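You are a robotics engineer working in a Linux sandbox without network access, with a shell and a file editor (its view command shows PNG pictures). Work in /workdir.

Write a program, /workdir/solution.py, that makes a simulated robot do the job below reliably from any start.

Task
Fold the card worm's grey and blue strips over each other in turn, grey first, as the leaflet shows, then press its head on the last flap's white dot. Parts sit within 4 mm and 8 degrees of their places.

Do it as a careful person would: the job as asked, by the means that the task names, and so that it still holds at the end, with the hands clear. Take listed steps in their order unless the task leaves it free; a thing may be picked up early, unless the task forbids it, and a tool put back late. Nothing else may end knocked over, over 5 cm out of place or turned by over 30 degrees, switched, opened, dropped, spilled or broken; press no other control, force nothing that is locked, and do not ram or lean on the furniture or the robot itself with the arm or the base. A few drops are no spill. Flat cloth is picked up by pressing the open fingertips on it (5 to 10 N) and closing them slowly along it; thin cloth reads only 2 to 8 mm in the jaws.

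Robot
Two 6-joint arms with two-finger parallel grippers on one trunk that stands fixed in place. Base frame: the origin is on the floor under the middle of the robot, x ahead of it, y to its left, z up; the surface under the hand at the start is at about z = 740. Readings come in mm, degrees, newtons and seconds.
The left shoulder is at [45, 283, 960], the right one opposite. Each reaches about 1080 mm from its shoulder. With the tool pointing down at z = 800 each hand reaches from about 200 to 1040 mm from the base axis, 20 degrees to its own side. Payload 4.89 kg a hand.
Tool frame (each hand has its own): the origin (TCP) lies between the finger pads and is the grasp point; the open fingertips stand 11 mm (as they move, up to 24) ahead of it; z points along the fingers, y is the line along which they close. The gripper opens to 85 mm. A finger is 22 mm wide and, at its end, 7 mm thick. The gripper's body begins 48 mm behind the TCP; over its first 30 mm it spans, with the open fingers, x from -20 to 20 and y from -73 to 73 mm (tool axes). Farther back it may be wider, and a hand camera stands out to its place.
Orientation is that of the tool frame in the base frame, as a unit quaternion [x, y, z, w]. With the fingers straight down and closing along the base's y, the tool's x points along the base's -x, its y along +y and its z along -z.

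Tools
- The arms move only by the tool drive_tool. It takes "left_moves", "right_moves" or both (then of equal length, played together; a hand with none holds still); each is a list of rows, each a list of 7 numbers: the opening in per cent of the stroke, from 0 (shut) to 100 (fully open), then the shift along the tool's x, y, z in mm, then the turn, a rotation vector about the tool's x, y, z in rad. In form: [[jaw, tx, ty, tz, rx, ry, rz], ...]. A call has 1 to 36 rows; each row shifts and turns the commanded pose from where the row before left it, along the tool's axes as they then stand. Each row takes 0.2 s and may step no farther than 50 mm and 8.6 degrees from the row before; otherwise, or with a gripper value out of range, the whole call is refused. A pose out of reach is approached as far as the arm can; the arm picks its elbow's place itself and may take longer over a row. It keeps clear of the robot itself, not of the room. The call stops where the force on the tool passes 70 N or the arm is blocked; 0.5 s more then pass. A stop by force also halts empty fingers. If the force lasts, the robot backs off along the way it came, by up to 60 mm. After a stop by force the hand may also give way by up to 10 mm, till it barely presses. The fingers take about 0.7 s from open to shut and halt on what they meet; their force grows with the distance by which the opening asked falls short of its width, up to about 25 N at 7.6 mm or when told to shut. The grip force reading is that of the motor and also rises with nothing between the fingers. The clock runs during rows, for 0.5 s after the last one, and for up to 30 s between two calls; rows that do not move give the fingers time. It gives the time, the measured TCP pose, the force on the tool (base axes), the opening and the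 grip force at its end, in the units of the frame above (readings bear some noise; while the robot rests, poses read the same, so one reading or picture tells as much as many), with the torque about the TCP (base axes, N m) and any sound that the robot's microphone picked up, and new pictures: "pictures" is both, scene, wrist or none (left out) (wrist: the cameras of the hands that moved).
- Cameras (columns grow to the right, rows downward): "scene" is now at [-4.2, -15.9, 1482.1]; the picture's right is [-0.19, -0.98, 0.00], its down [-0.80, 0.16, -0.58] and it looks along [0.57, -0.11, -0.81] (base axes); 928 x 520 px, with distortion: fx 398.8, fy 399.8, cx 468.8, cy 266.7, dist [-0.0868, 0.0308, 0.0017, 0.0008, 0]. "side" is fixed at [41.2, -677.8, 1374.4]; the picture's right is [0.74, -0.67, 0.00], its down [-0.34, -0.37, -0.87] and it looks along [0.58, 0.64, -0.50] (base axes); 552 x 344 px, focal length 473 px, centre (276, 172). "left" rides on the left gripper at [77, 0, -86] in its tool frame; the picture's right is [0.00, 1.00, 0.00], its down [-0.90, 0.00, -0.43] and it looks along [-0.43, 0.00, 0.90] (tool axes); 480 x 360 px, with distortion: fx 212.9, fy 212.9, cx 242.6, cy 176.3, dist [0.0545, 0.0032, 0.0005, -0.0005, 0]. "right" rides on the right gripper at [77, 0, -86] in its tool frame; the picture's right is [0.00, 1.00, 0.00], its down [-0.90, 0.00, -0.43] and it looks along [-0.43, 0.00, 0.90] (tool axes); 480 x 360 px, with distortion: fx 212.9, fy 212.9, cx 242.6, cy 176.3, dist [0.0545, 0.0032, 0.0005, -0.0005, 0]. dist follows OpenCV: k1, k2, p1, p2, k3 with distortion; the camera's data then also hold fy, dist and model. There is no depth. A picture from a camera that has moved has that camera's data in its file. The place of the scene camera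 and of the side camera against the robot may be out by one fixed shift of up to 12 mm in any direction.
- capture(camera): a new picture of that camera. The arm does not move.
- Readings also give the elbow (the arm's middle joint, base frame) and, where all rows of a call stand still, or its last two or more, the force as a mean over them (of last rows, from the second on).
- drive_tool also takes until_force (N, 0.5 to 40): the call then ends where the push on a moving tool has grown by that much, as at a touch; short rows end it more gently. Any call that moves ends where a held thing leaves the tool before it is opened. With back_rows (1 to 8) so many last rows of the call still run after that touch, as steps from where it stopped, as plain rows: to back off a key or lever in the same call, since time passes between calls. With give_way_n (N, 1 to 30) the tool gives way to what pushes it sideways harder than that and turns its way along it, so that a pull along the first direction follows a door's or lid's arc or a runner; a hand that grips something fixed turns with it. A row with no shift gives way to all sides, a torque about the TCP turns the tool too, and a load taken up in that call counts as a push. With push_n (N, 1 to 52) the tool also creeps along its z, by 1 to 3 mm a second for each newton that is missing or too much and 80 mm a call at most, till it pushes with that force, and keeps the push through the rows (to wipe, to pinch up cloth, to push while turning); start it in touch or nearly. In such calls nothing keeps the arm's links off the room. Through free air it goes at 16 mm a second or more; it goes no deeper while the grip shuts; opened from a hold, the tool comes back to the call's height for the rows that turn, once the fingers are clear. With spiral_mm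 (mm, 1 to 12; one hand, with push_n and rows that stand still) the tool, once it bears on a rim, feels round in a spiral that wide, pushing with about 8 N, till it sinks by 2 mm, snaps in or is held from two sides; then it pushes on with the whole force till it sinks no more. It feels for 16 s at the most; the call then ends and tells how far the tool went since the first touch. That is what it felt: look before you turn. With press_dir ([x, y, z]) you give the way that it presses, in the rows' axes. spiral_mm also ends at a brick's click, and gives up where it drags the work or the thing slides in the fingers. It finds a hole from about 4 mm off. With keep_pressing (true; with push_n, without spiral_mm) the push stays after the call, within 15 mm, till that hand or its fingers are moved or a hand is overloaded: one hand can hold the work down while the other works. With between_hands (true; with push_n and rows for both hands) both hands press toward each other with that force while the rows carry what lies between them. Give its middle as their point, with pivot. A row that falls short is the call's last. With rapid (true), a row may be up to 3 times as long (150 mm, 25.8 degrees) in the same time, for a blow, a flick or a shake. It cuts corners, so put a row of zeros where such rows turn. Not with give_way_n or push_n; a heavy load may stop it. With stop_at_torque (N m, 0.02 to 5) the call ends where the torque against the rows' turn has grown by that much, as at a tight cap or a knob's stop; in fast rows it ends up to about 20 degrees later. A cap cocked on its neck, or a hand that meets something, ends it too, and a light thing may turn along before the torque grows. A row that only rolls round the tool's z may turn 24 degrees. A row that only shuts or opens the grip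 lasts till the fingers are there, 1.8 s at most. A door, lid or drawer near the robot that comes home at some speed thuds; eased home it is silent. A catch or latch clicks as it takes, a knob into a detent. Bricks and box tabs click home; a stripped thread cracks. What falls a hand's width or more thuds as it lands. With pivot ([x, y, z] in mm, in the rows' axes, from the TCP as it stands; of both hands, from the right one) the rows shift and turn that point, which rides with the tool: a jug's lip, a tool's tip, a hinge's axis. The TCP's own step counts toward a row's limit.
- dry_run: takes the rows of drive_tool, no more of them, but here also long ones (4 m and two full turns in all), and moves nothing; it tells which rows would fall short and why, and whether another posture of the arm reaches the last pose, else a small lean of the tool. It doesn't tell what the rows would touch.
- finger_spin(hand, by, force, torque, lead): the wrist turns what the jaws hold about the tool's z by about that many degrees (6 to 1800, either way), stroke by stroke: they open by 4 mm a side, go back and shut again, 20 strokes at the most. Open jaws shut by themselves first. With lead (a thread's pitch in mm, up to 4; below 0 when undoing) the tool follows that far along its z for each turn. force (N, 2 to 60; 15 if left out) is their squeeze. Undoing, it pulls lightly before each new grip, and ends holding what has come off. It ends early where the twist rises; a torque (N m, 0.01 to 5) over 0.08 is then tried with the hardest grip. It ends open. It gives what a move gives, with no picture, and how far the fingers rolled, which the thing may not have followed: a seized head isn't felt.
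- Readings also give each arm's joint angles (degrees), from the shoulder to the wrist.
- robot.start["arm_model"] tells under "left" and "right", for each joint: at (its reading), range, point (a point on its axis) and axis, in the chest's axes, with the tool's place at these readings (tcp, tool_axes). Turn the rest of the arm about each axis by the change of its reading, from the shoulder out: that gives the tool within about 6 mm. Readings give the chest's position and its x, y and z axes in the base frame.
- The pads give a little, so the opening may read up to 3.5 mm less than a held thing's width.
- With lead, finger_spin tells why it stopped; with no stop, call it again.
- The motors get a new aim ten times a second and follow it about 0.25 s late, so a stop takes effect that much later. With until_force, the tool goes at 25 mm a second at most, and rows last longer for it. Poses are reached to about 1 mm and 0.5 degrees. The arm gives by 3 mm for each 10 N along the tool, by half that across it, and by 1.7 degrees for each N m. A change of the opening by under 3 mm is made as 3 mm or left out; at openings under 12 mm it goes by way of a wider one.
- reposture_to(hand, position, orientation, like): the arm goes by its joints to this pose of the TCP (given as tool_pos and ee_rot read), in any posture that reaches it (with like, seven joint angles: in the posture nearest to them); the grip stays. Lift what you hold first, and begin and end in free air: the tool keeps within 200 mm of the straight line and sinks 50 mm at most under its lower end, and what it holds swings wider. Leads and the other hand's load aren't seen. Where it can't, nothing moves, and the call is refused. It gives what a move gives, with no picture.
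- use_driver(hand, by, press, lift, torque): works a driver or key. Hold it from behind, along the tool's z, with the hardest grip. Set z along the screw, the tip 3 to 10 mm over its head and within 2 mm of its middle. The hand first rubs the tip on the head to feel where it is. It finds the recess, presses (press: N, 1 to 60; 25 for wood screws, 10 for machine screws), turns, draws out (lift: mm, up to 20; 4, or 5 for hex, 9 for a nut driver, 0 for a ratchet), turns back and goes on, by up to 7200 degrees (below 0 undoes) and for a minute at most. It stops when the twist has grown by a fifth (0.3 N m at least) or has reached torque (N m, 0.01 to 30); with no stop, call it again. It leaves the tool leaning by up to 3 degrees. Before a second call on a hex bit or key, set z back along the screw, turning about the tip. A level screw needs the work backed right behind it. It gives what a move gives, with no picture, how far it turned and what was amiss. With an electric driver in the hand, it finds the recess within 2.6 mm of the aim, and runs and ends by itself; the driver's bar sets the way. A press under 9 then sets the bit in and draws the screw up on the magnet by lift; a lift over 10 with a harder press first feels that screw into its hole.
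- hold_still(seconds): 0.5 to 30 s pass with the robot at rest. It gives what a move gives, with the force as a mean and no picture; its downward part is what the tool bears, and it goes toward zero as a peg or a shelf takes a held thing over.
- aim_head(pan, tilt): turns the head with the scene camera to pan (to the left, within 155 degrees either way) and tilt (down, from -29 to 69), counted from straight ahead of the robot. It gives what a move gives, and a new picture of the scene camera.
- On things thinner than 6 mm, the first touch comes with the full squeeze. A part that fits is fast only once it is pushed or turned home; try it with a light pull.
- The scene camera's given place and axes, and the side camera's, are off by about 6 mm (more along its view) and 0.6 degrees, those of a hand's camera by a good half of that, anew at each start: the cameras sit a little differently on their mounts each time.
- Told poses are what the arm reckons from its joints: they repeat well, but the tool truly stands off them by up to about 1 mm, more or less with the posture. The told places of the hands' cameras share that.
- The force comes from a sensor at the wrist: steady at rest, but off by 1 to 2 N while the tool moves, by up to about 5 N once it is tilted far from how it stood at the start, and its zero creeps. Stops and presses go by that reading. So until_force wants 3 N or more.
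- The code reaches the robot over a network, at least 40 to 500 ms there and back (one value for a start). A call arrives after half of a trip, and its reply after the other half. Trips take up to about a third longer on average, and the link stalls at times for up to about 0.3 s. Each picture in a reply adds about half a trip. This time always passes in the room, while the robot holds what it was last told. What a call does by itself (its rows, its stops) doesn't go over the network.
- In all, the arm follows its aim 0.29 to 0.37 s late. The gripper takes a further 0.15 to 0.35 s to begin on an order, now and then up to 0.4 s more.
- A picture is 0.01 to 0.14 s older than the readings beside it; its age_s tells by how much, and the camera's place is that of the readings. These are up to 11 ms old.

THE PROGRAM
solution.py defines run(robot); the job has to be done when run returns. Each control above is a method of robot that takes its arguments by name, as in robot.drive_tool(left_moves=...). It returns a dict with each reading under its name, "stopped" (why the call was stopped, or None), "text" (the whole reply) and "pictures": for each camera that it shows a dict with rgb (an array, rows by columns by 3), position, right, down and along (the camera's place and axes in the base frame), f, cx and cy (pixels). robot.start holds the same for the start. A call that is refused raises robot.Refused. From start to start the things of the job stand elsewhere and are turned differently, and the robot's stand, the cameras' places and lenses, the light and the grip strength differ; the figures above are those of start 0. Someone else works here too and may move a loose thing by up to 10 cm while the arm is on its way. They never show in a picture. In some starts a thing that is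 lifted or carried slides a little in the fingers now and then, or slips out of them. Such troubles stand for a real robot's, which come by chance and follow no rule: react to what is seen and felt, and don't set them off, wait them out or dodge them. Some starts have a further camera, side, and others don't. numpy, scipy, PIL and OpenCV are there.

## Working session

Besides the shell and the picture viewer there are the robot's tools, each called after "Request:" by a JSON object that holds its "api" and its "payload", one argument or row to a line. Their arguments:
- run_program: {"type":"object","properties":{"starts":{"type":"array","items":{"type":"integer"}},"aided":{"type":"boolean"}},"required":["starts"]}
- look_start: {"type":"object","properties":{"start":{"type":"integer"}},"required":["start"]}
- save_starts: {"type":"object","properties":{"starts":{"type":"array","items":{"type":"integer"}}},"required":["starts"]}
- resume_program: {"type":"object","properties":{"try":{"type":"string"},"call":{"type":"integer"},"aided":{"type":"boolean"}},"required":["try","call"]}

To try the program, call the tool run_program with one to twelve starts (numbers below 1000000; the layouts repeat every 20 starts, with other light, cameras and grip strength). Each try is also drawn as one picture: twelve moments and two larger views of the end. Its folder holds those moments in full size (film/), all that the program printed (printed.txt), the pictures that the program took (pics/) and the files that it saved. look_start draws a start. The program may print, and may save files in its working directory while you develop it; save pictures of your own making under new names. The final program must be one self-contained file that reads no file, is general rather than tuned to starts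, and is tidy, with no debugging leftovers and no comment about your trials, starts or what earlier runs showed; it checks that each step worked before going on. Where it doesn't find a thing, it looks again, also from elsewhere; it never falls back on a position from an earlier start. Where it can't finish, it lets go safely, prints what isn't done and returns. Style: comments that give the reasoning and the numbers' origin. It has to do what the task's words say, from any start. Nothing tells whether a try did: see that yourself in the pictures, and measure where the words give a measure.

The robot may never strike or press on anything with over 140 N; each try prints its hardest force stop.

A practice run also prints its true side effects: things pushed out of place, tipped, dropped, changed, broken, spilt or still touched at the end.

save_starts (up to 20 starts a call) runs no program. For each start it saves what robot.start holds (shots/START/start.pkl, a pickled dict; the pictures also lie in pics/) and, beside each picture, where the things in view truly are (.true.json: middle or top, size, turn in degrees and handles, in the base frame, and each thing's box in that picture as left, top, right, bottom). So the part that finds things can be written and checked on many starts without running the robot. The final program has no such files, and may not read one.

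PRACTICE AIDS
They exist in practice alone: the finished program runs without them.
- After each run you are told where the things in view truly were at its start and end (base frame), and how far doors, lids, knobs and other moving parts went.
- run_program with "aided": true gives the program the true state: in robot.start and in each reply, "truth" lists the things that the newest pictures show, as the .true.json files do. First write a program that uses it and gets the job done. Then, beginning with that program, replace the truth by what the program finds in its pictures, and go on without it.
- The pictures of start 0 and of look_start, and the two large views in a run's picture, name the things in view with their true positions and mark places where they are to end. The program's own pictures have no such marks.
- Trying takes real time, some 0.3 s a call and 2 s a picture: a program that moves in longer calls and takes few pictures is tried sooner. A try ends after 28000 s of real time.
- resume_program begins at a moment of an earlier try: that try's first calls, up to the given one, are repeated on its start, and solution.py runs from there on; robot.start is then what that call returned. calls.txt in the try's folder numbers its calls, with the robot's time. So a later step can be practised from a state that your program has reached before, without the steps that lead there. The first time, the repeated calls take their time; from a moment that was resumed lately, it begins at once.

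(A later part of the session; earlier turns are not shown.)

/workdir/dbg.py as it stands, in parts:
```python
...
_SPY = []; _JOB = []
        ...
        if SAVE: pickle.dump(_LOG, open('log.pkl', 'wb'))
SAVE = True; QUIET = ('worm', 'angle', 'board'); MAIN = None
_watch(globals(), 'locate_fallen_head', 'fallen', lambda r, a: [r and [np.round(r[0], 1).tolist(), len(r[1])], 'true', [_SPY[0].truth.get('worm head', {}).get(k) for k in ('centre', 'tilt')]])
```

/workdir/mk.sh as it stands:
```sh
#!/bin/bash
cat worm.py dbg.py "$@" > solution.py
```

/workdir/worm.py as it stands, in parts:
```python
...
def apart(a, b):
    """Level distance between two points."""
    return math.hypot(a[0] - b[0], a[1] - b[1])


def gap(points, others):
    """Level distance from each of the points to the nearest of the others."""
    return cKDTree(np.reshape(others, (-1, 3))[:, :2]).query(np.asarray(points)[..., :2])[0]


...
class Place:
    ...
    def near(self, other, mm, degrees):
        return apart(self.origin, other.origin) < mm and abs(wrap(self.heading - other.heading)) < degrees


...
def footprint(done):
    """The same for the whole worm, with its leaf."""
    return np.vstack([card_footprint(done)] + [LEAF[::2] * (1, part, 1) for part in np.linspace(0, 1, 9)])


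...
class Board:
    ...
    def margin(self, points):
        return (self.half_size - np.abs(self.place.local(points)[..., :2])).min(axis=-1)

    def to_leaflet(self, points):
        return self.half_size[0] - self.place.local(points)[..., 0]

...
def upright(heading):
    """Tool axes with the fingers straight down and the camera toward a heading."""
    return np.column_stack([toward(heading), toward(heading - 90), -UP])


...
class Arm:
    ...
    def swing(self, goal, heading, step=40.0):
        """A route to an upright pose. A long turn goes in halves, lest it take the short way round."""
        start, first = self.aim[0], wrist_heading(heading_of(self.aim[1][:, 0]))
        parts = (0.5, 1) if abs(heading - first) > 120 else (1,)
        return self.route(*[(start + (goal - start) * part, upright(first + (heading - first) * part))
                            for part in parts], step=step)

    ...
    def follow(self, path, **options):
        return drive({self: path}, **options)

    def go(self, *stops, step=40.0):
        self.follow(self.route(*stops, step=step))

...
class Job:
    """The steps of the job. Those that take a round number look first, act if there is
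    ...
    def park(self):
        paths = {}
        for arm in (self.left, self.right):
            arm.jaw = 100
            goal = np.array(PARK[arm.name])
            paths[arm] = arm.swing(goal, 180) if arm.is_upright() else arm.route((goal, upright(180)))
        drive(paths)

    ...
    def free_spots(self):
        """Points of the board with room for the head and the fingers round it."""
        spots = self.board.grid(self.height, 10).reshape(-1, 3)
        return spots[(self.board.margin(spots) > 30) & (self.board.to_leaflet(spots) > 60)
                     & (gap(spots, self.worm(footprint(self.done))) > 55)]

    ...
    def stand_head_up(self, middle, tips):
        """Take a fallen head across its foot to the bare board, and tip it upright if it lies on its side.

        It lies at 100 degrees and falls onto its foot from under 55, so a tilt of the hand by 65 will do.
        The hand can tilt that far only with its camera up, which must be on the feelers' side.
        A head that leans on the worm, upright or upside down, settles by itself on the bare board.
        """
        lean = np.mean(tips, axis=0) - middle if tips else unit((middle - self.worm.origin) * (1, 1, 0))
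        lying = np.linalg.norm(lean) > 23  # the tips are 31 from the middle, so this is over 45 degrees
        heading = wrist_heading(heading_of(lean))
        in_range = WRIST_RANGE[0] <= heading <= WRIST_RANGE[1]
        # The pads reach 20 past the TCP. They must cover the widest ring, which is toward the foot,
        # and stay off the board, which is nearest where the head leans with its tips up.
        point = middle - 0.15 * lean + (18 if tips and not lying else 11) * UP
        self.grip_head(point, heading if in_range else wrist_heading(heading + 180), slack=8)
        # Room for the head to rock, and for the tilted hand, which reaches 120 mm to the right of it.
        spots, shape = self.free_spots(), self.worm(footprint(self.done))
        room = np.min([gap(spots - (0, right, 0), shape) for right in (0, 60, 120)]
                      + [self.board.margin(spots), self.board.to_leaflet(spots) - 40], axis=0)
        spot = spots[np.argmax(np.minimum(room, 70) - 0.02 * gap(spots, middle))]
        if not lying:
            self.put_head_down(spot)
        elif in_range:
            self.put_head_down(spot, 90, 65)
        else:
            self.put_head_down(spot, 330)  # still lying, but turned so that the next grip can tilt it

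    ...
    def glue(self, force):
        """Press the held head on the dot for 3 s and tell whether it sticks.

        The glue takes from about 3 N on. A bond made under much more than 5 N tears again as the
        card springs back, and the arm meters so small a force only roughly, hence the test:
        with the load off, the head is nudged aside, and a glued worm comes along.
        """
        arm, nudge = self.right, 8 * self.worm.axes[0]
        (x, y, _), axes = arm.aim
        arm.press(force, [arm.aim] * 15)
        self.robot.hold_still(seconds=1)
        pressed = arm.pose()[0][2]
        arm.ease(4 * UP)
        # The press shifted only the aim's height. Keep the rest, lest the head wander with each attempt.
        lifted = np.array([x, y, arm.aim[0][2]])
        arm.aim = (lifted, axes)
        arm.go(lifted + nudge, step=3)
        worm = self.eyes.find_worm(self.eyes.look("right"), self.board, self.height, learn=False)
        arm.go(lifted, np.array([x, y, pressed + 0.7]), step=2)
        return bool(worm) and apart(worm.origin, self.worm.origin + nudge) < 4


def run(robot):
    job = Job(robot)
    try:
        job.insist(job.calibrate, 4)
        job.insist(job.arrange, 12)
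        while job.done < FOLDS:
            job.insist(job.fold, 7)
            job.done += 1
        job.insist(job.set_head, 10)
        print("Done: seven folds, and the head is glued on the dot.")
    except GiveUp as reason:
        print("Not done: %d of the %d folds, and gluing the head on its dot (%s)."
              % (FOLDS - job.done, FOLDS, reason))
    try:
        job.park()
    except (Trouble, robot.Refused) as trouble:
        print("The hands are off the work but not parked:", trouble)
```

```bash
cd /workdir && sed -n '/^139 /,$p' runs/043_start14/trace.txt | head -0; awk '/^134 |# head \(283/{f=1} f' runs/043_start14/trace.txt | sed 's/| L [^|]*|/|/' | grep -v "look<\|hover<" | cut -c1-125 | head -62
cat > f5.py <<'EOF'

def MAIN(robot):
    job = Job(robot); job.park(); arm = job.right; r = _SPY[0]._r
    arm.follow(arm.swing(np.array([450, -150, 900.]), 90))
    for x in (300, 330, 360, 390, 420, 500, 600):
        row = []
        for y in (-280, -200, -120, -40, 40, 120, 200):
            aim = arm.aim; T = upright(90) @ Rotation.from_euler('y', 65, degrees=True).as_matrix()
            rows = arm.rows([(np.array([x, y, 800.]), upright(90)), (np.array([x, y, 800.]), T), (np.array([x, y, 772.]), T), (np.array([x, y, 885.]), T)]); arm.aim = aim
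            t = r.dry_run(right_moves=rows)['text']
            row.append('X' if 'short' in t or 'body' in t else '.')
        print(x, *row)
    print(t[:200])
SAVE = False
EOF
./mk.sh f5.py
```

```text
   # head (283.5 -97.7 749.0 -81.2) err 0.5 -0.7 -0.2
135 1229.4 grip_head<take_head<set_head r  | R [283.2, -97.3, 826.6] [-0.3, -0.5, -0.6] 54.0
136 1234.3 creep<grip_head<take_head r,until_force=4  | R [283.5, -97.6, 774.0] [0.5, 0.0, 0.1] 54.0
137 1235.6 grip<clasp<grip_head r  | R [283.5, -97.6, 774.1] [0.0, -0.3, 0.6] 40.8
   # jaws (-0.7 1.4 -26.0 38.3) 40.8
140 1238.7 go<set_head<insist r  | R [283.2, -97.8, 840.0] [0.0, -0.2, -1.5] 40.8
141 1241.0 set_head<insist<MAIN r  | R [373.0, -1.6, 839.8] [0.1, -0.6, -0.8] 40.8
   # worm (373.3 -1.9 749.0 134.7) err 0.7 -0.3 -0.3
   # jaws (-1.0 1.4 -26.0 39.2) 40.8
145 1244.2 go<set_head<insist r  | R [373.1, -1.5, 824.1] [0.0, -0.1, -1.0] 40.8
146 1248.3 creep<set_head<insist r,until_force=3  | R [373.2, -1.4, 812.4] [-0.6, 0.0, 0.5] 40.8
147 1252.0 press<glue<set_head r,push_n=4.5,keep_pressing=False  | R [373.3, -1.3, 812.1] [-1.2, -0.4, 4.9] 40.8
148 1253.6 glue<set_head<insist seconds=1  | R [373.3, -1.3, 812.1] [-1.6, -0.3, 5.1] 40.8
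149 1254.7 ease<glue<set_head r  | R [373.4, -1.3, 814.5] [-0.8, 0.4, -0.9] 40.8
150 1256.0 go<glue<set_head r  | R [367.4, 4.0, 814.5] [0.6, 0.1, -0.5] 40.8
   # worm (373.2 -1.9 749.0 134.6) err 0.6 -0.3 -0.4
153 1259.4 go<glue<set_head r  | R [373.5, -1.8, 812.8] [0.1, -0.2, -0.7] 40.8
   # glue 4.5 False
154 1263.1 press<glue<set_head r,push_n=4,keep_pressing=False  | R [373.5, -1.5, 812.3] [-1.3, -0.4, 2.7] 40.8
155 1264.7 glue<set_head<insist seconds=1  | R [373.6, -1.5, 812.3] [-1.2, -0.4, 2.6] 40.8
156 1265.8 ease<glue<set_head r  | R [373.4, -1.7, 814.3] [-0.6, 0.1, -0.4] 40.8
157 1267.1 go<glue<set_head r  | R [367.7, 3.5, 815.1] [0.1, 0.2, -0.7] 40.8
   # worm (373.7 -1.9 749.0 134.6) err 0.1 -0.3 -0.4
160 1270.6 go<glue<set_head r  | R [373.2, -1.9, 813.6] [-0.5, -0.1, -1.2] 40.8
   # glue 4 False
161 1274.3 press<glue<set_head r,push_n=5,keep_pressing=False  | R [373.2, -1.7, 812.3] [-1.5, -0.2, 5.1] 40.8
162 1275.8 glue<set_head<insist seconds=1  | R [373.3, -1.7, 812.3] [-1.5, -0.6, 5.1] 40.8
163 1277.0 ease<glue<set_head r  | R [373.5, -1.7, 814.8] [-0.4, 0.2, -0.9] 40.8
164 1278.3 go<glue<set_head r  | R [366.9, 4.0, 814.5] [0.2, -0.6, -0.8] 40.8
   # worm (371.7 -0.6 749.0 134.6) err 0.1 -1.0 -0.4
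167 1281.7 go<glue<set_head r  | R [373.1, -2.2, 813.1] [0.1, 0.2, -0.7] 40.8
   # glue 5 False
168 1285.5 press<glue<set_head r,push_n=4.5,keep_pressing=False  | R [373.1, -2.1, 812.2] [-1.1, -0.1, 4.7] 40.8
169 1287.0 glue<set_head<insist seconds=1  | R [373.1, -2.1, 812.2] [-1.0, -0.2, 4.9] 40.8
170 1288.1 ease<glue<set_head r  | R [372.9, -2.0, 814.1] [-0.3, 0.7, -0.2] 40.8
171 1289.5 go<glue<set_head r  | R [367.6, 3.4, 813.9] [0.0, -0.1, -0.4] 40.8
   # worm (371.7 -0.6 749.0 134.6) err 0.1 -1.0 -0.4
174 1292.9 go<glue<set_head r  | R [372.8, -2.2, 813.3] [-0.4, 0.2, -0.7] 40.8
   # glue 4.5 False
175 1296.6 press<glue<set_head r,push_n=4,keep_pressing=False  | R [372.8, -2.0, 812.2] [-1.6, -0.1, 2.6] 40.8
176 1298.2 glue<set_head<insist seconds=1  | R [372.8, -2.0, 812.2] [-2.0, -0.4, 2.6] 40.8
177 1299.3 ease<glue<set_head r  | R [372.8, -2.1, 814.8] [-0.1, 0.4, -0.9] 40.8
178 1300.6 go<glue<set_head r  | R [367.0, 3.1, 814.5] [0.5, 0.2, -0.5] 40.8
   # worm (366.4 4.6 749.0 134.7) err 0.8 -0.8 -0.3
181 1304.0 go<glue<set_head r  | R [372.9, -2.8, 812.8] [0.2, 0.4, -0.7] 40.8
   # glue 4 True
182 1305.3 grip<let_go<set_head r  | R [373.0, -2.8, 812.8] [0.3, 0.2, -0.2] 52.8
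183 1308.1 ease<set_head<insist r  | R [372.9, -2.6, 883.3] [0.0, 0.2, -0.5] 52.8
184 1311.0 park<survey<set_head l,r  | R [379.3, -399.6, 999.7] [-0.2, 0.5, -0.4] 85.2
   # worm (371.9 -0.5 749.0 134.5) err 0.3 0.1 -0.5
   # head (373.2 -2.8 787.0 -135.4) err 0.2 0.2 -0.4
196 1329.5 park<MAIN<run l,r  | R [379.3, -400.2, 999.5] [0.1, 0.1, -0.4] 85.2
```

Request:
{"api": "run_program", "payload": {
  "starts": [14],
  "aided": true
}}

```text
start 14: the program ran to its end; ended at 8 s after 52 calls; force stops 0; side effects: none; picture: runs/044_start14/film.png
truly, at the start (base frame, mm): card worm middle [434.0, -79.0, 762.0], turned -92.0 degrees; worm head middle [263.0, 57.0, 772.0], turned 147.0 degrees; blue tape gun middle [563.0, 327.0, 769.0], turned 5.0 degrees; card worm last grey flap middle [440.0, 125.0, 766.0], turned to -0.0 degrees (shut -180.0, open 0.0); concertina leaflet middle [639.0, -41.0, 882.0], turned -92.0 degrees; card worm third grey flap middle [438.0, 70.0, 769.0], turned to -0.0 degrees (shut 180.0, open 0.0); card worm second grey flap middle [437.0, 25.0, 771.0], turned to -0.6 degrees (shut -180.0, open 0.0); card worm first grey flap middle [436.0, -20.0, 773.0], turned to -2.1 degrees (shut 180.0, open 0.0); concertina project board middle [480.0, -36.0, 744.0], turned -92.0 degrees; brown carton right wall middle [540.0, 535.0, 745.0], turned to 2.0 degrees (shut 90.0, open 0.0); brown carton right top flap middle [630.0, 535.0, 745.0], turned to -0.0 degrees (shut 90.0, open 0.0); card worm first blue flap middle [389.0, -63.0, 774.0], turned to -0.5 degrees (shut 180.0, open 0.0); brown carton right bottom flap middle [450.0, 535.0, 745.0], turned to -0.0 degrees (shut 90.0, open 0.0)
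truly, at the end (base frame, mm): card worm middle [434.0, -79.0, 762.0], turned -92.0 degrees; worm head middle [263.0, 57.0, 772.0], turned 147.0 degrees; card worm first blue flap middle [389.0, -63.0, 774.0], turned to -0.5 degrees (shut 180.0, open 0.0); card worm first grey flap middle [436.0, -20.0, 773.0], turned to -2.1 degrees (shut 180.0, open 0.0); card worm second blue flap middle [344.0, -62.0, 773.0], turned to -0.0 degrees (shut -180.0, open 0.0); concertina project board middle [480.0, -36.0, 744.0], turned -92.0 degrees; card worm second grey flap middle [437.0, 25.0, 771.0], turned to -0.6 degrees (shut -180.0, open 0.0); concertina leaflet middle [639.0, -41.0, 882.0], turned -92.0 degrees; card worm third blue flap middle [287.0, -60.0, 773.0], turned to -0.0 degrees (shut 180.0, open 0.0); card worm third grey flap middle [438.0, 70.0, 769.0], turned to -0.0 degrees (shut 180.0, open 0.0); brown carton right bottom flap middle [450.0, 535.0, 745.0], turned to -0.0 degrees (shut 90.0, open 0.0); card worm last grey flap middle [440.0, 125.0, 766.0], turned to -0.0 degrees (shut -180.0, open 0.0); brown carton back bottom flap middle [446.0, 570.0, 752.0], turned to 0.0 degrees (shut 90.0, open 0.0); blue tape gun middle [563.0, 327.0, 769.0], turned 5.0 degrees; brown carton right wall middle [540.0, 535.0, 745.0], turned to 2.0 degrees (shut 90.0, open 0.0); brown carton back wall middle [540.0, 570.0, 752.0], turned to 178.0 degrees (shut 90.0, open 0.0)
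truly, parts that move: card worm last grey flap turns from -180 (shut) to 0 (open) degrees: -0 at the start, -0 to -0 on the way, -0 at the end; card worm third grey flap turns from 180 (shut) to 0 (open) degrees: -0 at the start, -0 to -0 on the way, -0 at the end; card worm second grey flap turns from -180 (shut) to 0 (open) degrees: -0.6 at the start, -0.6 to -0.6 on the way, -0.6 at the end; card worm first grey flap turns from 180 (shut) to 0 (open) degrees: -2.1 at the start, -2.1 to -2.1 on the way, -2.1 at the end; brown carton right wall turns from 90 (shut) to 0 (open) degrees: 2 at the start, 2 to 2 on the way, 2 at the end; brown carton right top flap turns from 90 (shut) to 0 (open) degrees: -0 at the start, -0 to -0 on the way, -0 at the end; card worm first blue flap turns from 180 (shut) to 0 (open) degrees: -0.5 at the start, -0.5 to -0.5 on the way, -0.5 at the end; brown carton right bottom flap turns from 90 (shut) to 0 (open) degrees: -0 at the start, -0 to -0 on the way, -0 at the end
300 X X X X . . .
330 . X . . . . .
360 . . . . . . .
390 . . . . . . .
420 . . . . . . .
500 . . . . . . .
600 . . . . . . .
every row is in reach
END 2 0 1 0 0 0 0 head [115.2 175.6] z [749.0, 795.0] yaw -121.0 tilt 0
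```

```bash
cd /workdir && python3 - <<'EOF'
s = open('worm.py').read()
def rep(a, b):
    global s
    assert s.count(a) == 1, a
    s = s.replace(a, b)
old = s[s.index('        # Room for the head to rock'):s.index('        spot = spots[np.argmax(np.minimum(room, 70)')]
rep(old, '''        # 70 mm of room for the head to rock and for the tilted hand, which lies low for 120 mm to the
        # right of it. Nearer than x = 370, that pose would fold the arm against the robot's body.
        spots, shape = self.free_spots(), self.worm(footprint(self.done))
        room = np.min([gap(spots - (0, right, 0), shape) for right in (0, 60, 120)]
                      + [self.board.margin(spots), self.board.to_leaflet(spots) - 40, spots[:, 0] - 300], axis=0)
''')
old = s[s.index('        arm.go(lifted, np.array([x, y, pressed + 0.7]), step=2)'):s.index('\n\ndef run(robot):')]
rep(old, '''        stuck = bool(worm) and apart(worm.origin, self.worm.origin + nudge) < 4
        if worm and not stuck and worm.near(self.worm, 5, 5):  # a loose worm may be dragged a little
            lifted, self.worm = lifted + worm.origin - self.worm.origin, worm
        arm.go(lifted, np.array([*lifted[:2], pressed + 0.7]), step=2)
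        return stuck
''')
open('worm.py', 'w').write(s)
EOF
sed -i "s/^SAVE = True; QUIET = ('worm', 'angle', 'board')/SAVE = True; QUIET = ('worm', 'angle', 'board', 'head', 'jaws')/" dbg.py; ./mk.sh && cp worm.py worm_v4.py && sed -n '/    def glue/,/^def run/p' worm.py
```

```text
    def glue(self, force):
        """Press the held head on the dot for 3 s and tell whether it sticks.

        The glue takes from about 3 N on. A bond made under much more than 5 N tears again as the
        card springs back, and the arm meters so small a force only roughly, hence the test:
        with the load off, the head is nudged aside, and a glued worm comes along.
        """
        arm, nudge = self.right, 8 * self.worm.axes[0]
        (x, y, _), axes = arm.aim
        arm.press(force, [arm.aim] * 15)
        self.robot.hold_still(seconds=1)
        pressed = arm.pose()[0][2]
        arm.ease(4 * UP)
        # The press shifted only the aim's height. Keep the rest, lest the head wander with each attempt.
        lifted = np.array([x, y, arm.aim[0][2]])
        arm.aim = (lifted, axes)
        arm.go(lifted + nudge, step=3)
        worm = self.eyes.find_worm(self.eyes.look("right"), self.board, self.height, learn=False)
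        stuck = bool(worm) and apart(worm.origin, self.worm.origin + nudge) < 4
        if worm and not stuck and worm.near(self.worm, 5, 5):  # a loose worm may be dragged a little
            lifted, self.worm = lifted + worm.origin - self.worm.origin, worm
        arm.go(lifted, np.array([*lifted[:2], pressed + 0.7]), step=2)
        return stuck


def run(robot):
```

Request:
{"api": "run_program", "payload": {
  "starts": [21,22,23,24,26,28],
  "aided": true
}}

```text
start 21: the program ran to its end; ended at 694 s after 347 calls; force stops 0; side effects: none; picture: runs/045_start21/film.png
truly, at the start (base frame, mm): card worm middle [439.0, -54.0, 762.0], turned -92.0 degrees; worm head middle [262.0, 20.0, 772.0], turned 169.0 degrees; concertina leaflet middle [645.0, -17.0, 882.0], turned -92.0 degrees; card worm last grey flap middle [447.0, 150.0, 766.0], turned to -0.0 degrees (shut -180.0, open 0.0); card worm third grey flap middle [445.0, 96.0, 769.0], turned to -0.0 degrees (shut 180.0, open 0.0); card worm second grey flap middle [443.0, 51.0, 771.0], turned to -0.6 degrees (shut -180.0, open 0.0); card worm first grey flap middle [442.0, 6.0, 773.0], turned to -2.1 degrees (shut 180.0, open 0.0); blue tape gun middle [564.0, 327.0, 769.0], turned 5.0 degrees; concertina project board middle [486.0, -11.0, 744.0], turned -92.0 degrees; card worm first blue flap middle [395.0, -37.0, 774.0], turned to -0.5 degrees (shut 180.0, open 0.0); card worm second blue flap middle [350.0, -36.0, 773.0], turned to -0.0 degrees (shut -180.0, open 0.0); card worm third blue flap middle [293.0, -33.0, 773.0], turned to -0.0 degrees (shut 180.0, open 0.0)
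truly, at the end (base frame, mm): card worm middle [391.0, -10.0, 762.0], turned -45.0 degrees; worm head middle [380.0, 1.0, 810.0], turned -46.0 degrees; brown carton right bottom flap middle [450.0, 535.0, 745.0], turned to -0.0 degrees (shut 90.0, open 0.0); brown carton back bottom flap middle [446.0, 570.0, 752.0], turned to 0.0 degrees (shut 90.0, open 0.0); blue tape gun middle [564.0, 327.0, 769.0], turned 5.0 degrees; brown carton right wall middle [540.0, 535.0, 745.0], turned to 2.0 degrees (shut 90.0, open 0.0); brown carton back wall middle [540.0, 570.0, 752.0], turned to 178.0 degrees (shut 90.0, open 0.0); brown carton right top flap middle [630.0, 535.0, 745.0], turned to -0.0 degrees (shut 90.0, open 0.0); brown carton back top flap middle [634.0, 570.0, 752.0], turned to 0.0 degrees (shut 90.0, open 0.0); brown carton front bottom flap middle [446.0, 740.0, 742.0], turned to 0.0 degrees (shut 90.0, open 0.0); card worm third blue flap middle [390.0, 9.0, 785.0], turned to 180.7 degrees (shut 180.0, open 0.0); card worm last grey flap middle [374.0, 7.0, 786.0], turned to -181.4 degrees (shut -180.0, open 0.0)
truly, parts that move: card worm last grey flap turns from -180 (shut) to 0 (open) degrees: -0 at the start, -181.5 to 0.1 on the way, -181.4 at the end; card worm third grey flap turns from 180 (shut) to 0 (open) degrees: -0 at the start, -1.7 to 181.4 on the way, 180.8 at the end; card worm second grey flap turns from -180 (shut) to 0 (open) degrees: -0.6 at the start, -181 to 1.8 on the way, -180.7 at the end; card worm first grey flap turns from 180 (shut) to 0 (open) degrees: -2.1 at the start, -2.1 to 184 on the way, 180.7 at the end; card worm first blue flap turns from 180 (shut) to 0 (open) degrees: -0.5 at the start, -0.6 to 181 on the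 way, 180.7 at the end; card worm second blue flap turns from -180 (shut) to 0 (open) degrees: -0 at the start, -181.8 to 0.6 on the way, -181.3 at the end; card worm third blue flap turns from 180 (shut) to 0 (open) degrees: -0 at the start, -0 to 180.9 on the way, 180.7 at the end; brown carton right bottom flap turns from 90 (shut) to 0 (open) degrees: -0 at the start, -0 to -0 on the way, -0 at the end
324 656s glue 4.5 False
331 668s glue 4 True
Done: seven folds, and the head is glued on the dot.
END 181 181 181 181 181 181 181 head [ 0.9 -0. ] z [787.0, 834.0] yaw -1.0 tilt 1

start 22: the program ran to its end; ended at 952 s after 460 calls; force stops 0; side effects: none; picture: runs/045_start22/film.png
truly, at the start (base frame, mm): card worm middle [491.0, -73.0, 762.0], turned -94.0 degrees; worm head middle [389.0, 83.0, 772.0], turned 31.0 degrees; concertina leaflet middle [691.0, 22.0, 882.0], turned -89.0 degrees; card worm last grey flap middle [506.0, 131.0, 766.0], turned to -0.0 degrees (shut -180.0, open 0.0); blue tape gun middle [614.0, 377.0, 769.0], turned 5.0 degrees; card worm third grey flap middle [502.0, 76.0, 769.0], turned to -0.0 degrees (shut 180.0, open 0.0); card worm second grey flap middle [499.0, 32.0, 771.0], turned to -0.7 degrees (shut -180.0, open 0.0); concertina project board middle [532.0, 19.0, 744.0], turned -89.0 degrees; card worm first grey flap middle [495.0, -13.0, 773.0], turned to -2.2 degrees (shut 180.0, open 0.0); card worm first blue flap middle [447.0, -55.0, 773.0], turned to -0.6 degrees (shut 180.0, open 0.0); card worm second blue flap middle [402.0, -52.0, 773.0], turned to -0.0 degrees (shut -180.0, open 0.0)
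truly, at the end (base frame, mm): card worm middle [344.0, -10.0, 762.0], turned -46.0 degrees; worm head middle [333.0, 2.0, 810.0], turned -47.0 degrees; brown carton right bottom flap middle [500.0, 585.0, 745.0], turned to -0.0 degrees (shut 90.0, open 0.0); blue tape gun middle [614.0, 377.0, 769.0], turned 5.0 degrees; brown carton back bottom flap middle [496.0, 620.0, 752.0], turned to 0.0 degrees (shut 90.0, open 0.0); brown carton right wall middle [590.0, 585.0, 745.0], turned to 2.0 degrees (shut 90.0, open 0.0); brown carton back wall middle [590.0, 620.0, 752.0], turned to 178.0 degrees (shut 90.0, open 0.0); card worm third blue flap middle [343.0, 10.0, 785.0], turned to 180.7 degrees (shut 180.0, open 0.0); card worm last grey flap middle [327.0, 8.0, 786.0], turned to -181.4 degrees (shut -180.0, open 0.0); brown carton back top flap middle [684.0, 620.0, 752.0], turned to 0.0 degrees (shut 90.0, open 0.0)
truly, parts that move: card worm last grey flap turns from -180 (shut) to 0 (open) degrees: -0 at the start, -182 to 0.3 on the way, -181.4 at the end; card worm third grey flap turns from 180 (shut) to 0 (open) degrees: -0 at the start, -1 to 181.4 on the way, 180.8 at the end; card worm second grey flap turns from -180 (shut) to 0 (open) degrees: -0.7 at the start, -181.1 to 1.8 on the way, -180.7 at the end; card worm first grey flap turns from 180 (shut) to 0 (open) degrees: -2.2 at the start, -2.2 to 184 on the way, 180.7 at the end; card worm first blue flap turns from 180 (shut) to 0 (open) degrees: -0.6 at the start, -0.7 to 181 on the way, 180.7 at the end; card worm second blue flap turns from -180 (shut) to 0 (open) degrees: -0 at the start, -181.9 to 0.6 on the way, -181.3 at the end; brown carton right bottom flap turns from 90 (shut)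 to 0 (open) degrees: -0 at the start, -0 to -0 on the way, -0 at the end; brown carton back bottom flap turns from 90 (shut) to 0 (open) degrees: 0 at the start, 0 to 0 on the way, 0 at the end
323 701s glue 4.5 False
330 714s glue 4 False
337 726s glue 5 False
344 739s glue 4.5 False
351 751s glue 4 False
358 764s glue 6 False
365 776s glue 3.5 False
372 789s glue 8 False
404 849s TROUBLE the right hand fell short of its aim
437 911s glue 4.5 False
444 924s glue 4 True
Done: seven folds, and the head is glued on the dot.
END 181 181 181 181 181 181 181 head [ 1.6 -0.4] z [787.0, 834.0] yaw -1.0 tilt 1

start 23: the program ran to its end; ended at 758 s after 340 calls; force stops 0; side effects: none; picture: runs/045_start23/film.png
truly, at the start (base frame, mm): card worm middle [467.0, -75.0, 762.0], turned -91.0 degrees; worm head middle [362.0, 19.0, 772.0], turned -57.0 degrees; card worm last grey flap middle [470.0, 129.0, 766.0], turned to -0.0 degrees (shut -180.0, open 0.0); blue tape gun middle [563.0, 327.0, 769.0], turned 5.0 degrees; card worm third grey flap middle [469.0, 75.0, 769.0], turned to -0.0 degrees (shut 180.0, open 0.0); concertina leaflet middle [671.0, -33.0, 882.0], turned -91.0 degrees; card worm second grey flap middle [469.0, 30.0, 771.0], turned to -0.6 degrees (shut -180.0, open 0.0); card worm first grey flap middle [468.0, -15.0, 773.0], turned to -2.1 degrees (shut 180.0, open 0.0); concertina project board middle [513.0, -31.0, 744.0], turned -91.0 degrees; card worm first blue flap middle [422.0, -60.0, 774.0], turned to -0.5 degrees (shut 180.0, open 0.0); card worm second blue flap middle [377.0, -59.0, 773.0], turned to -0.0 degrees (shut -180.0, open 0.0); card worm third blue flap middle [320.0, -58.0, 773.0],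 turned to -0.0 degrees (shut 180.0, open 0.0); brown carton right wall middle [540.0, 535.0, 745.0], turned to 2.0 degrees (shut 90.0, open 0.0); brown carton right top flap middle [630.0, 535.0, 745.0], turned to -0.0 degrees (shut 90.0, open 0.0)
truly, at the end (base frame, mm): card worm middle [417.0, -11.0, 762.0], turned -46.0 degrees; worm head middle [407.0, 0.0, 810.0], turned -45.0 degrees; brown carton right bottom flap middle [450.0, 535.0, 745.0], turned to -0.0 degrees (shut 90.0, open 0.0); brown carton back bottom flap middle [446.0, 570.0, 752.0], turned to 0.0 degrees (shut 90.0, open 0.0); blue tape gun middle [563.0, 327.0, 769.0], turned 5.0 degrees; brown carton right wall middle [540.0, 535.0, 745.0], turned to 2.0 degrees (shut 90.0, open 0.0); brown carton back wall middle [540.0, 570.0, 752.0], turned to 178.0 degrees (shut 90.0, open 0.0); brown carton right top flap middle [630.0, 535.0, 745.0], turned to -0.0 degrees (shut 90.0, open 0.0); brown carton back top flap middle [634.0, 570.0, 752.0], turned to 0.0 degrees (shut 90.0, open 0.0); brown carton front bottom flap middle [446.0, 740.0, 742.0], turned to 0.0 degrees (shut 90.0, open 0.0); card worm last grey flap middle [400.0, 6.0, 786.0], turned to -181.4 degrees (shut -180.0, open 0.0); card worm third blue flap middle [416.0, 9.0, 785.0], turned to 180.7 degrees (shut 180.0, open 0.0)
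truly, parts that move: card worm last grey flap turns from -180 (shut) to 0 (open) degrees: -0 at the start, -181.4 to 0.1 on the way, -181.4 at the end; card worm third grey flap turns from 180 (shut) to 0 (open) degrees: -0 at the start, -1.6 to 181.4 on the way, 180.8 at the end; card worm second grey flap turns from -180 (shut) to 0 (open) degrees: -0.6 at the start, -181 to 1.9 on the way, -180.7 at the end; card worm first grey flap turns from 180 (shut) to 0 (open) degrees: -2.1 at the start, -2.1 to 184 on the way, 180.7 at the end; card worm first blue flap turns from 180 (shut) to 0 (open) degrees: -0.5 at the start, -0.5 to 181 on the way, 180.7 at the end; card worm second blue flap turns from -180 (shut) to 0 (open) degrees: -0 at the start, -181.8 to 0.6 on the way, -181.3 at the end; card worm third blue flap turns from 180 (shut) to 0 (open) degrees: -0 at the start, -0 to 180.9 on the way, 180.7 at the end; brown carton right wall turns from 90 (shut) to 0 (open) degrees: 2 at the start, 2 to 2 on the way, 2 at the end
324 727s glue 4.5 True
Done: seven folds, and the head is glued on the dot.
END 181 181 181 181 181 181 181 head [ 0.2 -0.4] z [787.0, 834.0] yaw 1.0 tilt 0

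start 24: the program ran to its end; ended at 981 s after 486 calls; force stops 0; side effects: none; picture: runs/045_start24/film.png
truly, at the start (base frame, mm): card worm middle [445.0, -124.0, 762.0], turned -93.0 degrees; worm head middle [305.0, -53.0, 772.0], turned 173.0 degrees; blue tape gun middle [564.0, 277.0, 769.0], turned 5.0 degrees; concertina leaflet middle [651.0, -89.0, 882.0], turned -93.0 degrees; card worm last grey flap middle [454.0, 80.0, 766.0], turned to -0.0 degrees (shut -180.0, open 0.0); card worm third grey flap middle [452.0, 25.0, 769.0], turned to -0.0 degrees (shut 180.0, open 0.0); card worm second grey flap middle [450.0, -19.0, 771.0], turned to -0.6 degrees (shut -180.0, open 0.0); card worm first blue flap middle [401.0, -107.0, 774.0], turned to -0.5 degrees (shut 180.0, open 0.0); concertina project board middle [492.0, -81.0, 744.0], turned -93.0 degrees; card worm second blue flap middle [356.0, -105.0, 773.0], turned to -0.0 degrees (shut -180.0, open 0.0); card worm first grey flap middle [448.0, -64.0, 773.0], turned to -2.1 degrees (shut 180.0, open 0.0); card worm third blue flap middle [298.0, -103.0, 773.0], turned to -0.0 degrees (shut 180.0, open 0.0); brown carton right top flap middle [630.0, 485.0, 745.0], turned to -0.0 degrees (shut 90.0, open 0.0); brown carton right wall middle [540.0, 485.0, 745.0], turned to 2.0 degrees (shut 90.0, open 0.0)
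truly, at the end (base frame, mm): card worm middle [267.0, 2.0, 762.0], turned -44.0 degrees; worm head middle [256.0, 13.0, 810.0], turned -45.0 degrees; brown carton right bottom flap middle [450.0, 485.0, 745.0], turned to -0.0 degrees (shut 90.0, open 0.0); brown carton back bottom flap middle [446.0, 520.0, 752.0], turned to 0.0 degrees (shut 90.0, open 0.0); brown carton right wall middle [540.0, 485.0, 745.0], turned to 2.0 degrees (shut 90.0, open 0.0); brown carton back wall middle [540.0, 520.0, 752.0], turned to 178.0 degrees (shut 90.0, open 0.0); blue tape gun middle [564.0, 277.0, 769.0], turned 5.0 degrees; brown carton right top flap middle [630.0, 485.0, 745.0], turned to -0.0 degrees (shut 90.0, open 0.0); brown carton back top flap middle [634.0, 520.0, 752.0], turned to 0.0 degrees (shut 90.0, open 0.0); brown carton front bottom flap middle [446.0, 690.0, 742.0], turned to 0.0 degrees (shut 90.0, open 0.0); brown carton left bottom flap middle [450.0, 725.0, 749.0], turned to 0.0 degrees (shut 90.0, open 0.0); concertina project board middle [492.0, -81.0, 744.0], turned -93.0 degrees; brown carton left wall middle [540.0, 725.0, 749.0], turned to 2.0 degrees (shut 90.0, open 0.0); concertina leaflet middle [651.0, -89.0, 882.0], turned -93.0 degrees
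truly, parts that move: card worm last grey flap turns from -180 (shut) to 0 (open) degrees: -0 at the start, -182 to 0.2 on the way, -181.4 at the end; card worm third grey flap turns from 180 (shut) to 0 (open) degrees: -0 at the start, -2 to 181.4 on the way, 180.8 at the end; card worm second grey flap turns from -180 (shut) to 0 (open) degrees: -0.6 at the start, -181.1 to 1.8 on the way, -180.7 at the end; card worm first blue flap turns from 180 (shut) to 0 (open) degrees: -0.5 at the start, -0.6 to 181 on the way, 180.7 at the end; card worm second blue flap turns from -180 (shut) to 0 (open) degrees: -0 at the start, -181.8 to 0.7 on the way, -181.3 at the end; card worm first grey flap turns from 180 (shut) to 0 (open) degrees: -2.1 at the start, -2.1 to 184 on the way, 180.7 at the end; card worm third blue flap turns from 180 (shut) to 0 (open) degrees: -0 at the start, -0 to 180.9 on the way, 180.7 at the end; brown carton right top flap turns from 90 (shut) to 0 (open) degrees: -0 at the start, -0 to -0 on the way, -0 at the end
324 683s glue 4.5 True
356 744s TROUBLE the right hand fell short of its aim
386 800s TROUBLE the right hand fell short of its aim
416 854s TROUBLE the right hand fell short of its aim
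449 916s glue 4.5 False
456 929s glue 4 False
463 940s glue 5 False
470 953s glue 4.5 True
Done: seven folds, and the head is glued on the dot.
END 181 181 181 181 181 181 181 head [ 0.9 -0.3] z [787.0, 834.0] yaw -1.0 tilt 1

start 26: the program ran to its end; ended at 958 s after 449 calls; force stops 0; side effects: none; picture: runs/045_start26/film.png
truly, at the start (base frame, mm): card worm middle [416.0, 91.0, 762.0], turned -59.0 degrees; worm head middle [422.0, -39.0, 772.0], turned 39.0 degrees; blue tape gun middle [564.0, 427.0, 769.0], turned 5.0 degrees; concertina leaflet middle [641.0, 83.0, 882.0], turned -87.0 degrees; brown carton right top flap middle [630.0, 635.0, 745.0], turned to -0.0 degrees (shut 90.0, open 0.0); concertina project board middle [482.0, 74.0, 744.0], turned -87.0 degrees; brown carton back top flap middle [634.0, 670.0, 752.0], turned to 0.0 degrees (shut 90.0, open 0.0); brown carton right wall middle [540.0, 635.0, 745.0], turned to 2.0 degrees (shut 90.0, open 0.0); card worm first blue flap middle [370.0, 81.0, 773.0], turned to -0.6 degrees (shut 180.0, open 0.0); card worm second blue flap middle [331.0, 58.0, 773.0], turned to -0.0 degrees (shut -180.0, open 0.0); brown carton back wall middle [540.0, 670.0, 752.0], turned to 178.0 degrees (shut 90.0, open 0.0); card worm third blue flap middle [281.0, 29.0, 772.0], turned to -0.0 degrees (shut 180.0, open 0.0); card worm first grey flap middle [385.0, 142.0, 773.0], turned to -2.2 degrees (shut 180.0, open 0.0); card worm second grey flap middle [363.0, 181.0, 771.0], turned to -0.7 degrees (shut -180.0, open 0.0); card worm third grey flap middle [340.0, 220.0, 769.0], turned to -0.0 degrees (shut 180.0, open 0.0); brown carton right bottom flap middle [450.0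, 635.0, 745.0], turned to -0.0 degrees (shut 90.0, open 0.0)
truly, at the end (base frame, mm): card worm middle [388.0, -11.0, 762.0], turned -44.0 degrees; worm head middle [417.0, 257.0, 772.0], turned 39.0 degrees; blue tape gun middle [564.0, 427.0, 769.0], turned 5.0 degrees; brown carton right bottom flap middle [450.0, 635.0, 745.0], turned to -0.0 degrees (shut 90.0, open 0.0); brown carton back bottom flap middle [446.0, 670.0, 752.0], turned to 0.0 degrees (shut 90.0, open 0.0); brown carton right wall middle [540.0, 635.0, 745.0], turned to 2.0 degrees (shut 90.0, open 0.0); brown carton back wall middle [540.0, 670.0, 752.0], turned to 178.0 degrees (shut 90.0, open 0.0); concertina project board middle [482.0, 74.0, 744.0], turned -87.0 degrees; concertina leaflet middle [641.0, 83.0, 882.0], turned -87.0 degrees; card worm last grey flap middle [372.0, 5.0, 799.0], turned to -163.5 degrees (shut -180.0, open 0.0); card worm third blue flap middle [386.0, 8.0, 790.0], turned to 176.1 degrees (shut 180.0, open 0.0); brown carton back top flap middle [634.0, 670.0, 752.0], turned to 0.0 degrees (shut 90.0, open 0.0)
truly, parts that move: brown carton right top flap turns from 90 (shut) to 0 (open) degrees: -0 at the start, -0 to -0 on the way, -0 at the end; brown carton back top flap turns from 90 (shut) to 0 (open) degrees: 0 at the start, 0 to 0 on the way, 0 at the end; brown carton right wall turns from 90 (shut) to 0 (open) degrees: 2 at the start, 2 to 2 on the way, 2 at the end; card worm first blue flap turns from 180 (shut) to 0 (open) degrees: -0.6 at the start, -0.6 to 181 on the way, 178.5 at the end; card worm second blue flap turns from -180 (shut) to 0 (open) degrees: -0 at the start, -181.8 to 0.6 on the way, -176.9 at the end; brown carton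 back wall turns from 90 (shut) to 0 (open) degrees: 178 at the start, 178 to 178 on the way, 178 at the end; card worm third blue flap turns from 180 (shut) to 0 (open) degrees: -0 at the start, -0.3 to 180.9 on the way, 176.1 at the end; card worm first grey flap turns from 180 (shut) to 0 (open) degrees: -2.2 at the start, -2.2 to 184 on the way, 179.3 at the end
ch,approached as far as the arm can: row 1 (row 1: the arm would meet the other arm; short by 14.0 mm and 0.0 degrees)
351 756s TROUBLE the right hand fell short of its aim
364 784s ! right hand out of reach,approached as far as the arm can: row 24 (row 24: the arm would meet the other arm; short by 6.0 mm and 3.0 degrees)
365 785s ! right hand out of reach,approached as far as the arm can: row 1 (row 1: the arm would meet the other arm; short by 19.0 mm and 0.0 degrees)
367 788s TROUBLE the right hand fell short of its aim
380 818s ! right hand out of reach,approached as far as the arm can: row 24 (row 24: the arm would meet the other arm; short by 6.0 mm and 3.0 degrees)
381 819s ! right hand out of reach,approached as far as the arm can: row 1 (row 1: the arm would meet the other arm; short by 15.0 mm and 0.0 degrees)
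383 823s TROUBLE the right hand fell short of its aim
396 851s ! right hand out of reach,approached as far as the arm can: row 24 (row 24: the arm would meet the other arm; short by 6.0 mm and 3.0 degrees)
397 852s ! right hand out of reach,approached as far as the arm can: row 1 (row 1: the arm would meet the other arm; short by 18.0 mm and 0.0 degrees)
399 855s TROUBLE the right hand fell short of its aim
412 883s ! right hand out of reach,approached as far as the arm can: row 24 (row 24: the arm would meet the other arm; short by 5.0 mm and 2.0 degrees)
413 884s ! right hand out of reach,approached as far as the arm can: row 1 (row 1: the arm would meet the other arm; short by 16.0 mm and 0.0 degrees)
415 887s TROUBLE the right hand fell short of its aim
428 916s ! right hand out of reach,approached as far as the arm can: row 24 (row 24: the arm would meet the other arm; short by 5.0 mm and 3.0 degrees)
429 917s ! right hand out of reach,approached as far as the arm can: row 1 (row 1: the arm would meet the other arm; short by 14.0 mm and 0.0 degrees)
431 920s TROUBLE the right hand fell short of its aim
444 948s ! right hand out of reach,approached as far as the arm can: row 24 (row 24: the arm would meet the other arm; short by 5.0 mm and 2.0 degrees)
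445 950s ! right hand out of reach,approached as far as the arm can: row 1 (row 1: the arm would meet the other arm; short by 18.0 mm and 0.0 degrees)
447 953s TROUBLE the right hand fell short of its aim
Not done: 0 of the 7 folds, and gluing the head on its dot (the right hand fell short of its aim).
END 179 178 178 177 177 176 164 head [ 150.6 -212.9] z [749.0, 795.0] yaw 83.0 tilt 0

start 28: the program ran to its end; ended at 850 s after 431 calls; force stops 0; side effects: none; picture: runs/045_start28/film.png
truly, at the start (base frame, mm): card worm middle [415.0, -116.0, 762.0], turned -106.0 degrees; worm head middle [321.0, 81.0, 772.0], turned 95.0 degrees; blue tape gun middle [563.0, 327.0, 769.0], turned 5.0 degrees; concertina leaflet middle [627.0, -15.0, 882.0], turned -90.0 degrees; card worm last grey flap middle [471.0, 80.0, 766.0], turned to -0.0 degrees (shut -180.0, open 0.0); card worm third grey flap middle [456.0, 28.0, 769.0], turned to -0.0 degrees (shut 180.0, open 0.0); card worm second grey flap middle [444.0, -15.0, 771.0], turned to -0.7 degrees (shut -180.0, open 0.0); concertina project board middle [469.0, -14.0, 744.0], turned -90.0 degrees; card worm first grey flap middle [432.0, -59.0, 773.0], turned to -2.2 degrees (shut 180.0, open 0.0); brown carton right top flap middle [630.0, 535.0, 745.0], turned to -0.0 degrees (shut 90.0, open 0.0); brown carton right wall middle [540.0, 535.0, 745.0], turned to 2.0 degrees (shut 90.0, open 0.0)
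truly, at the end (base frame, mm): card worm middle [376.0, -7.0, 762.0], turned -45.0 degrees; worm head middle [366.0, 4.0, 810.0], turned -44.0 degrees; brown carton right bottom flap middle [450.0, 535.0, 745.0], turned to -0.0 degrees (shut 90.0, open 0.0); brown carton back bottom flap middle [446.0, 570.0, 752.0], turned to 0.0 degrees (shut 90.0, open 0.0); blue tape gun middle [563.0, 327.0, 769.0], turned 5.0 degrees; brown carton right wall middle [540.0, 535.0, 745.0], turned to 2.0 degrees (shut 90.0, open 0.0); brown carton back wall middle [540.0, 570.0, 752.0], turned to 178.0 degrees (shut 90.0, open 0.0); brown carton right top flap middle [630.0, 535.0, 745.0], turned to -0.0 degrees (shut 90.0, open 0.0); brown carton back top flap middle [634.0, 570.0, 752.0], turned to 0.0 degrees (shut 90.0, open 0.0); brown carton front bottom flap middle [446.0, 740.0, 742.0], turned to 0.0 degrees (shut 90.0, open 0.0); card worm third blue flap middle [374.0, 12.0, 785.0], turned to 180.7 degrees (shut 180.0, open 0.0); card worm last grey flap middle [359.0, 10.0, 786.0], turned to -181.4 degrees (shut -180.0, open 0.0)
truly, parts that move: card worm last grey flap turns from -180 (shut) to 0 (open) degrees: -0 at the start, -181.8 to 0.1 on the way, -181.4 at the end; card worm third grey flap turns from 180 (shut) to 0 (open) degrees: -0 at the start, -0.9 to 181.3 on the way, 180.8 at the end; card worm second grey flap turns from -180 (shut) to 0 (open) degrees: -0.7 at the start, -181 to 1.7 on the way, -180.7 at the end; card worm first grey flap turns from 180 (shut) to 0 (open) degrees: -2.2 at the start, -2.2 to 184 on the way, 180.7 at the end; brown carton right top flap turns from 90 (shut) to 0 (open) degrees: -0 at the start, -0 to -0 on the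 way, -0 at the end; brown carton right wall turns from 90 (shut) to 0 (open) degrees: 2 at the start, 2 to 2 on the way, 2 at the end; brown carton right bottom flap turns from 90 (shut) to 0 (open) degrees: -0 at the start, -0 to -0 on the way, -0 at the end; brown carton back bottom flap turns from 90 (shut) to 0 (open) degrees: 0 at the start, 0 to 0 on the way, 0 at the end
324 666s glue 4.5 False
331 678s glue 4 False
338 690s glue 5 False
345 701s glue 4.5 False
352 713s glue 4 False
359 725s glue 6 False
366 736s glue 3.5 False
373 748s glue 8 False
408 811s glue 4.5 False
415 823s glue 4 True
Done: seven folds, and the head is glued on the dot.
END 181 181 181 181 181 181 181 head [ 0.1 -0.7] z [787.0, 834.0] yaw 1.0 tilt 1
```

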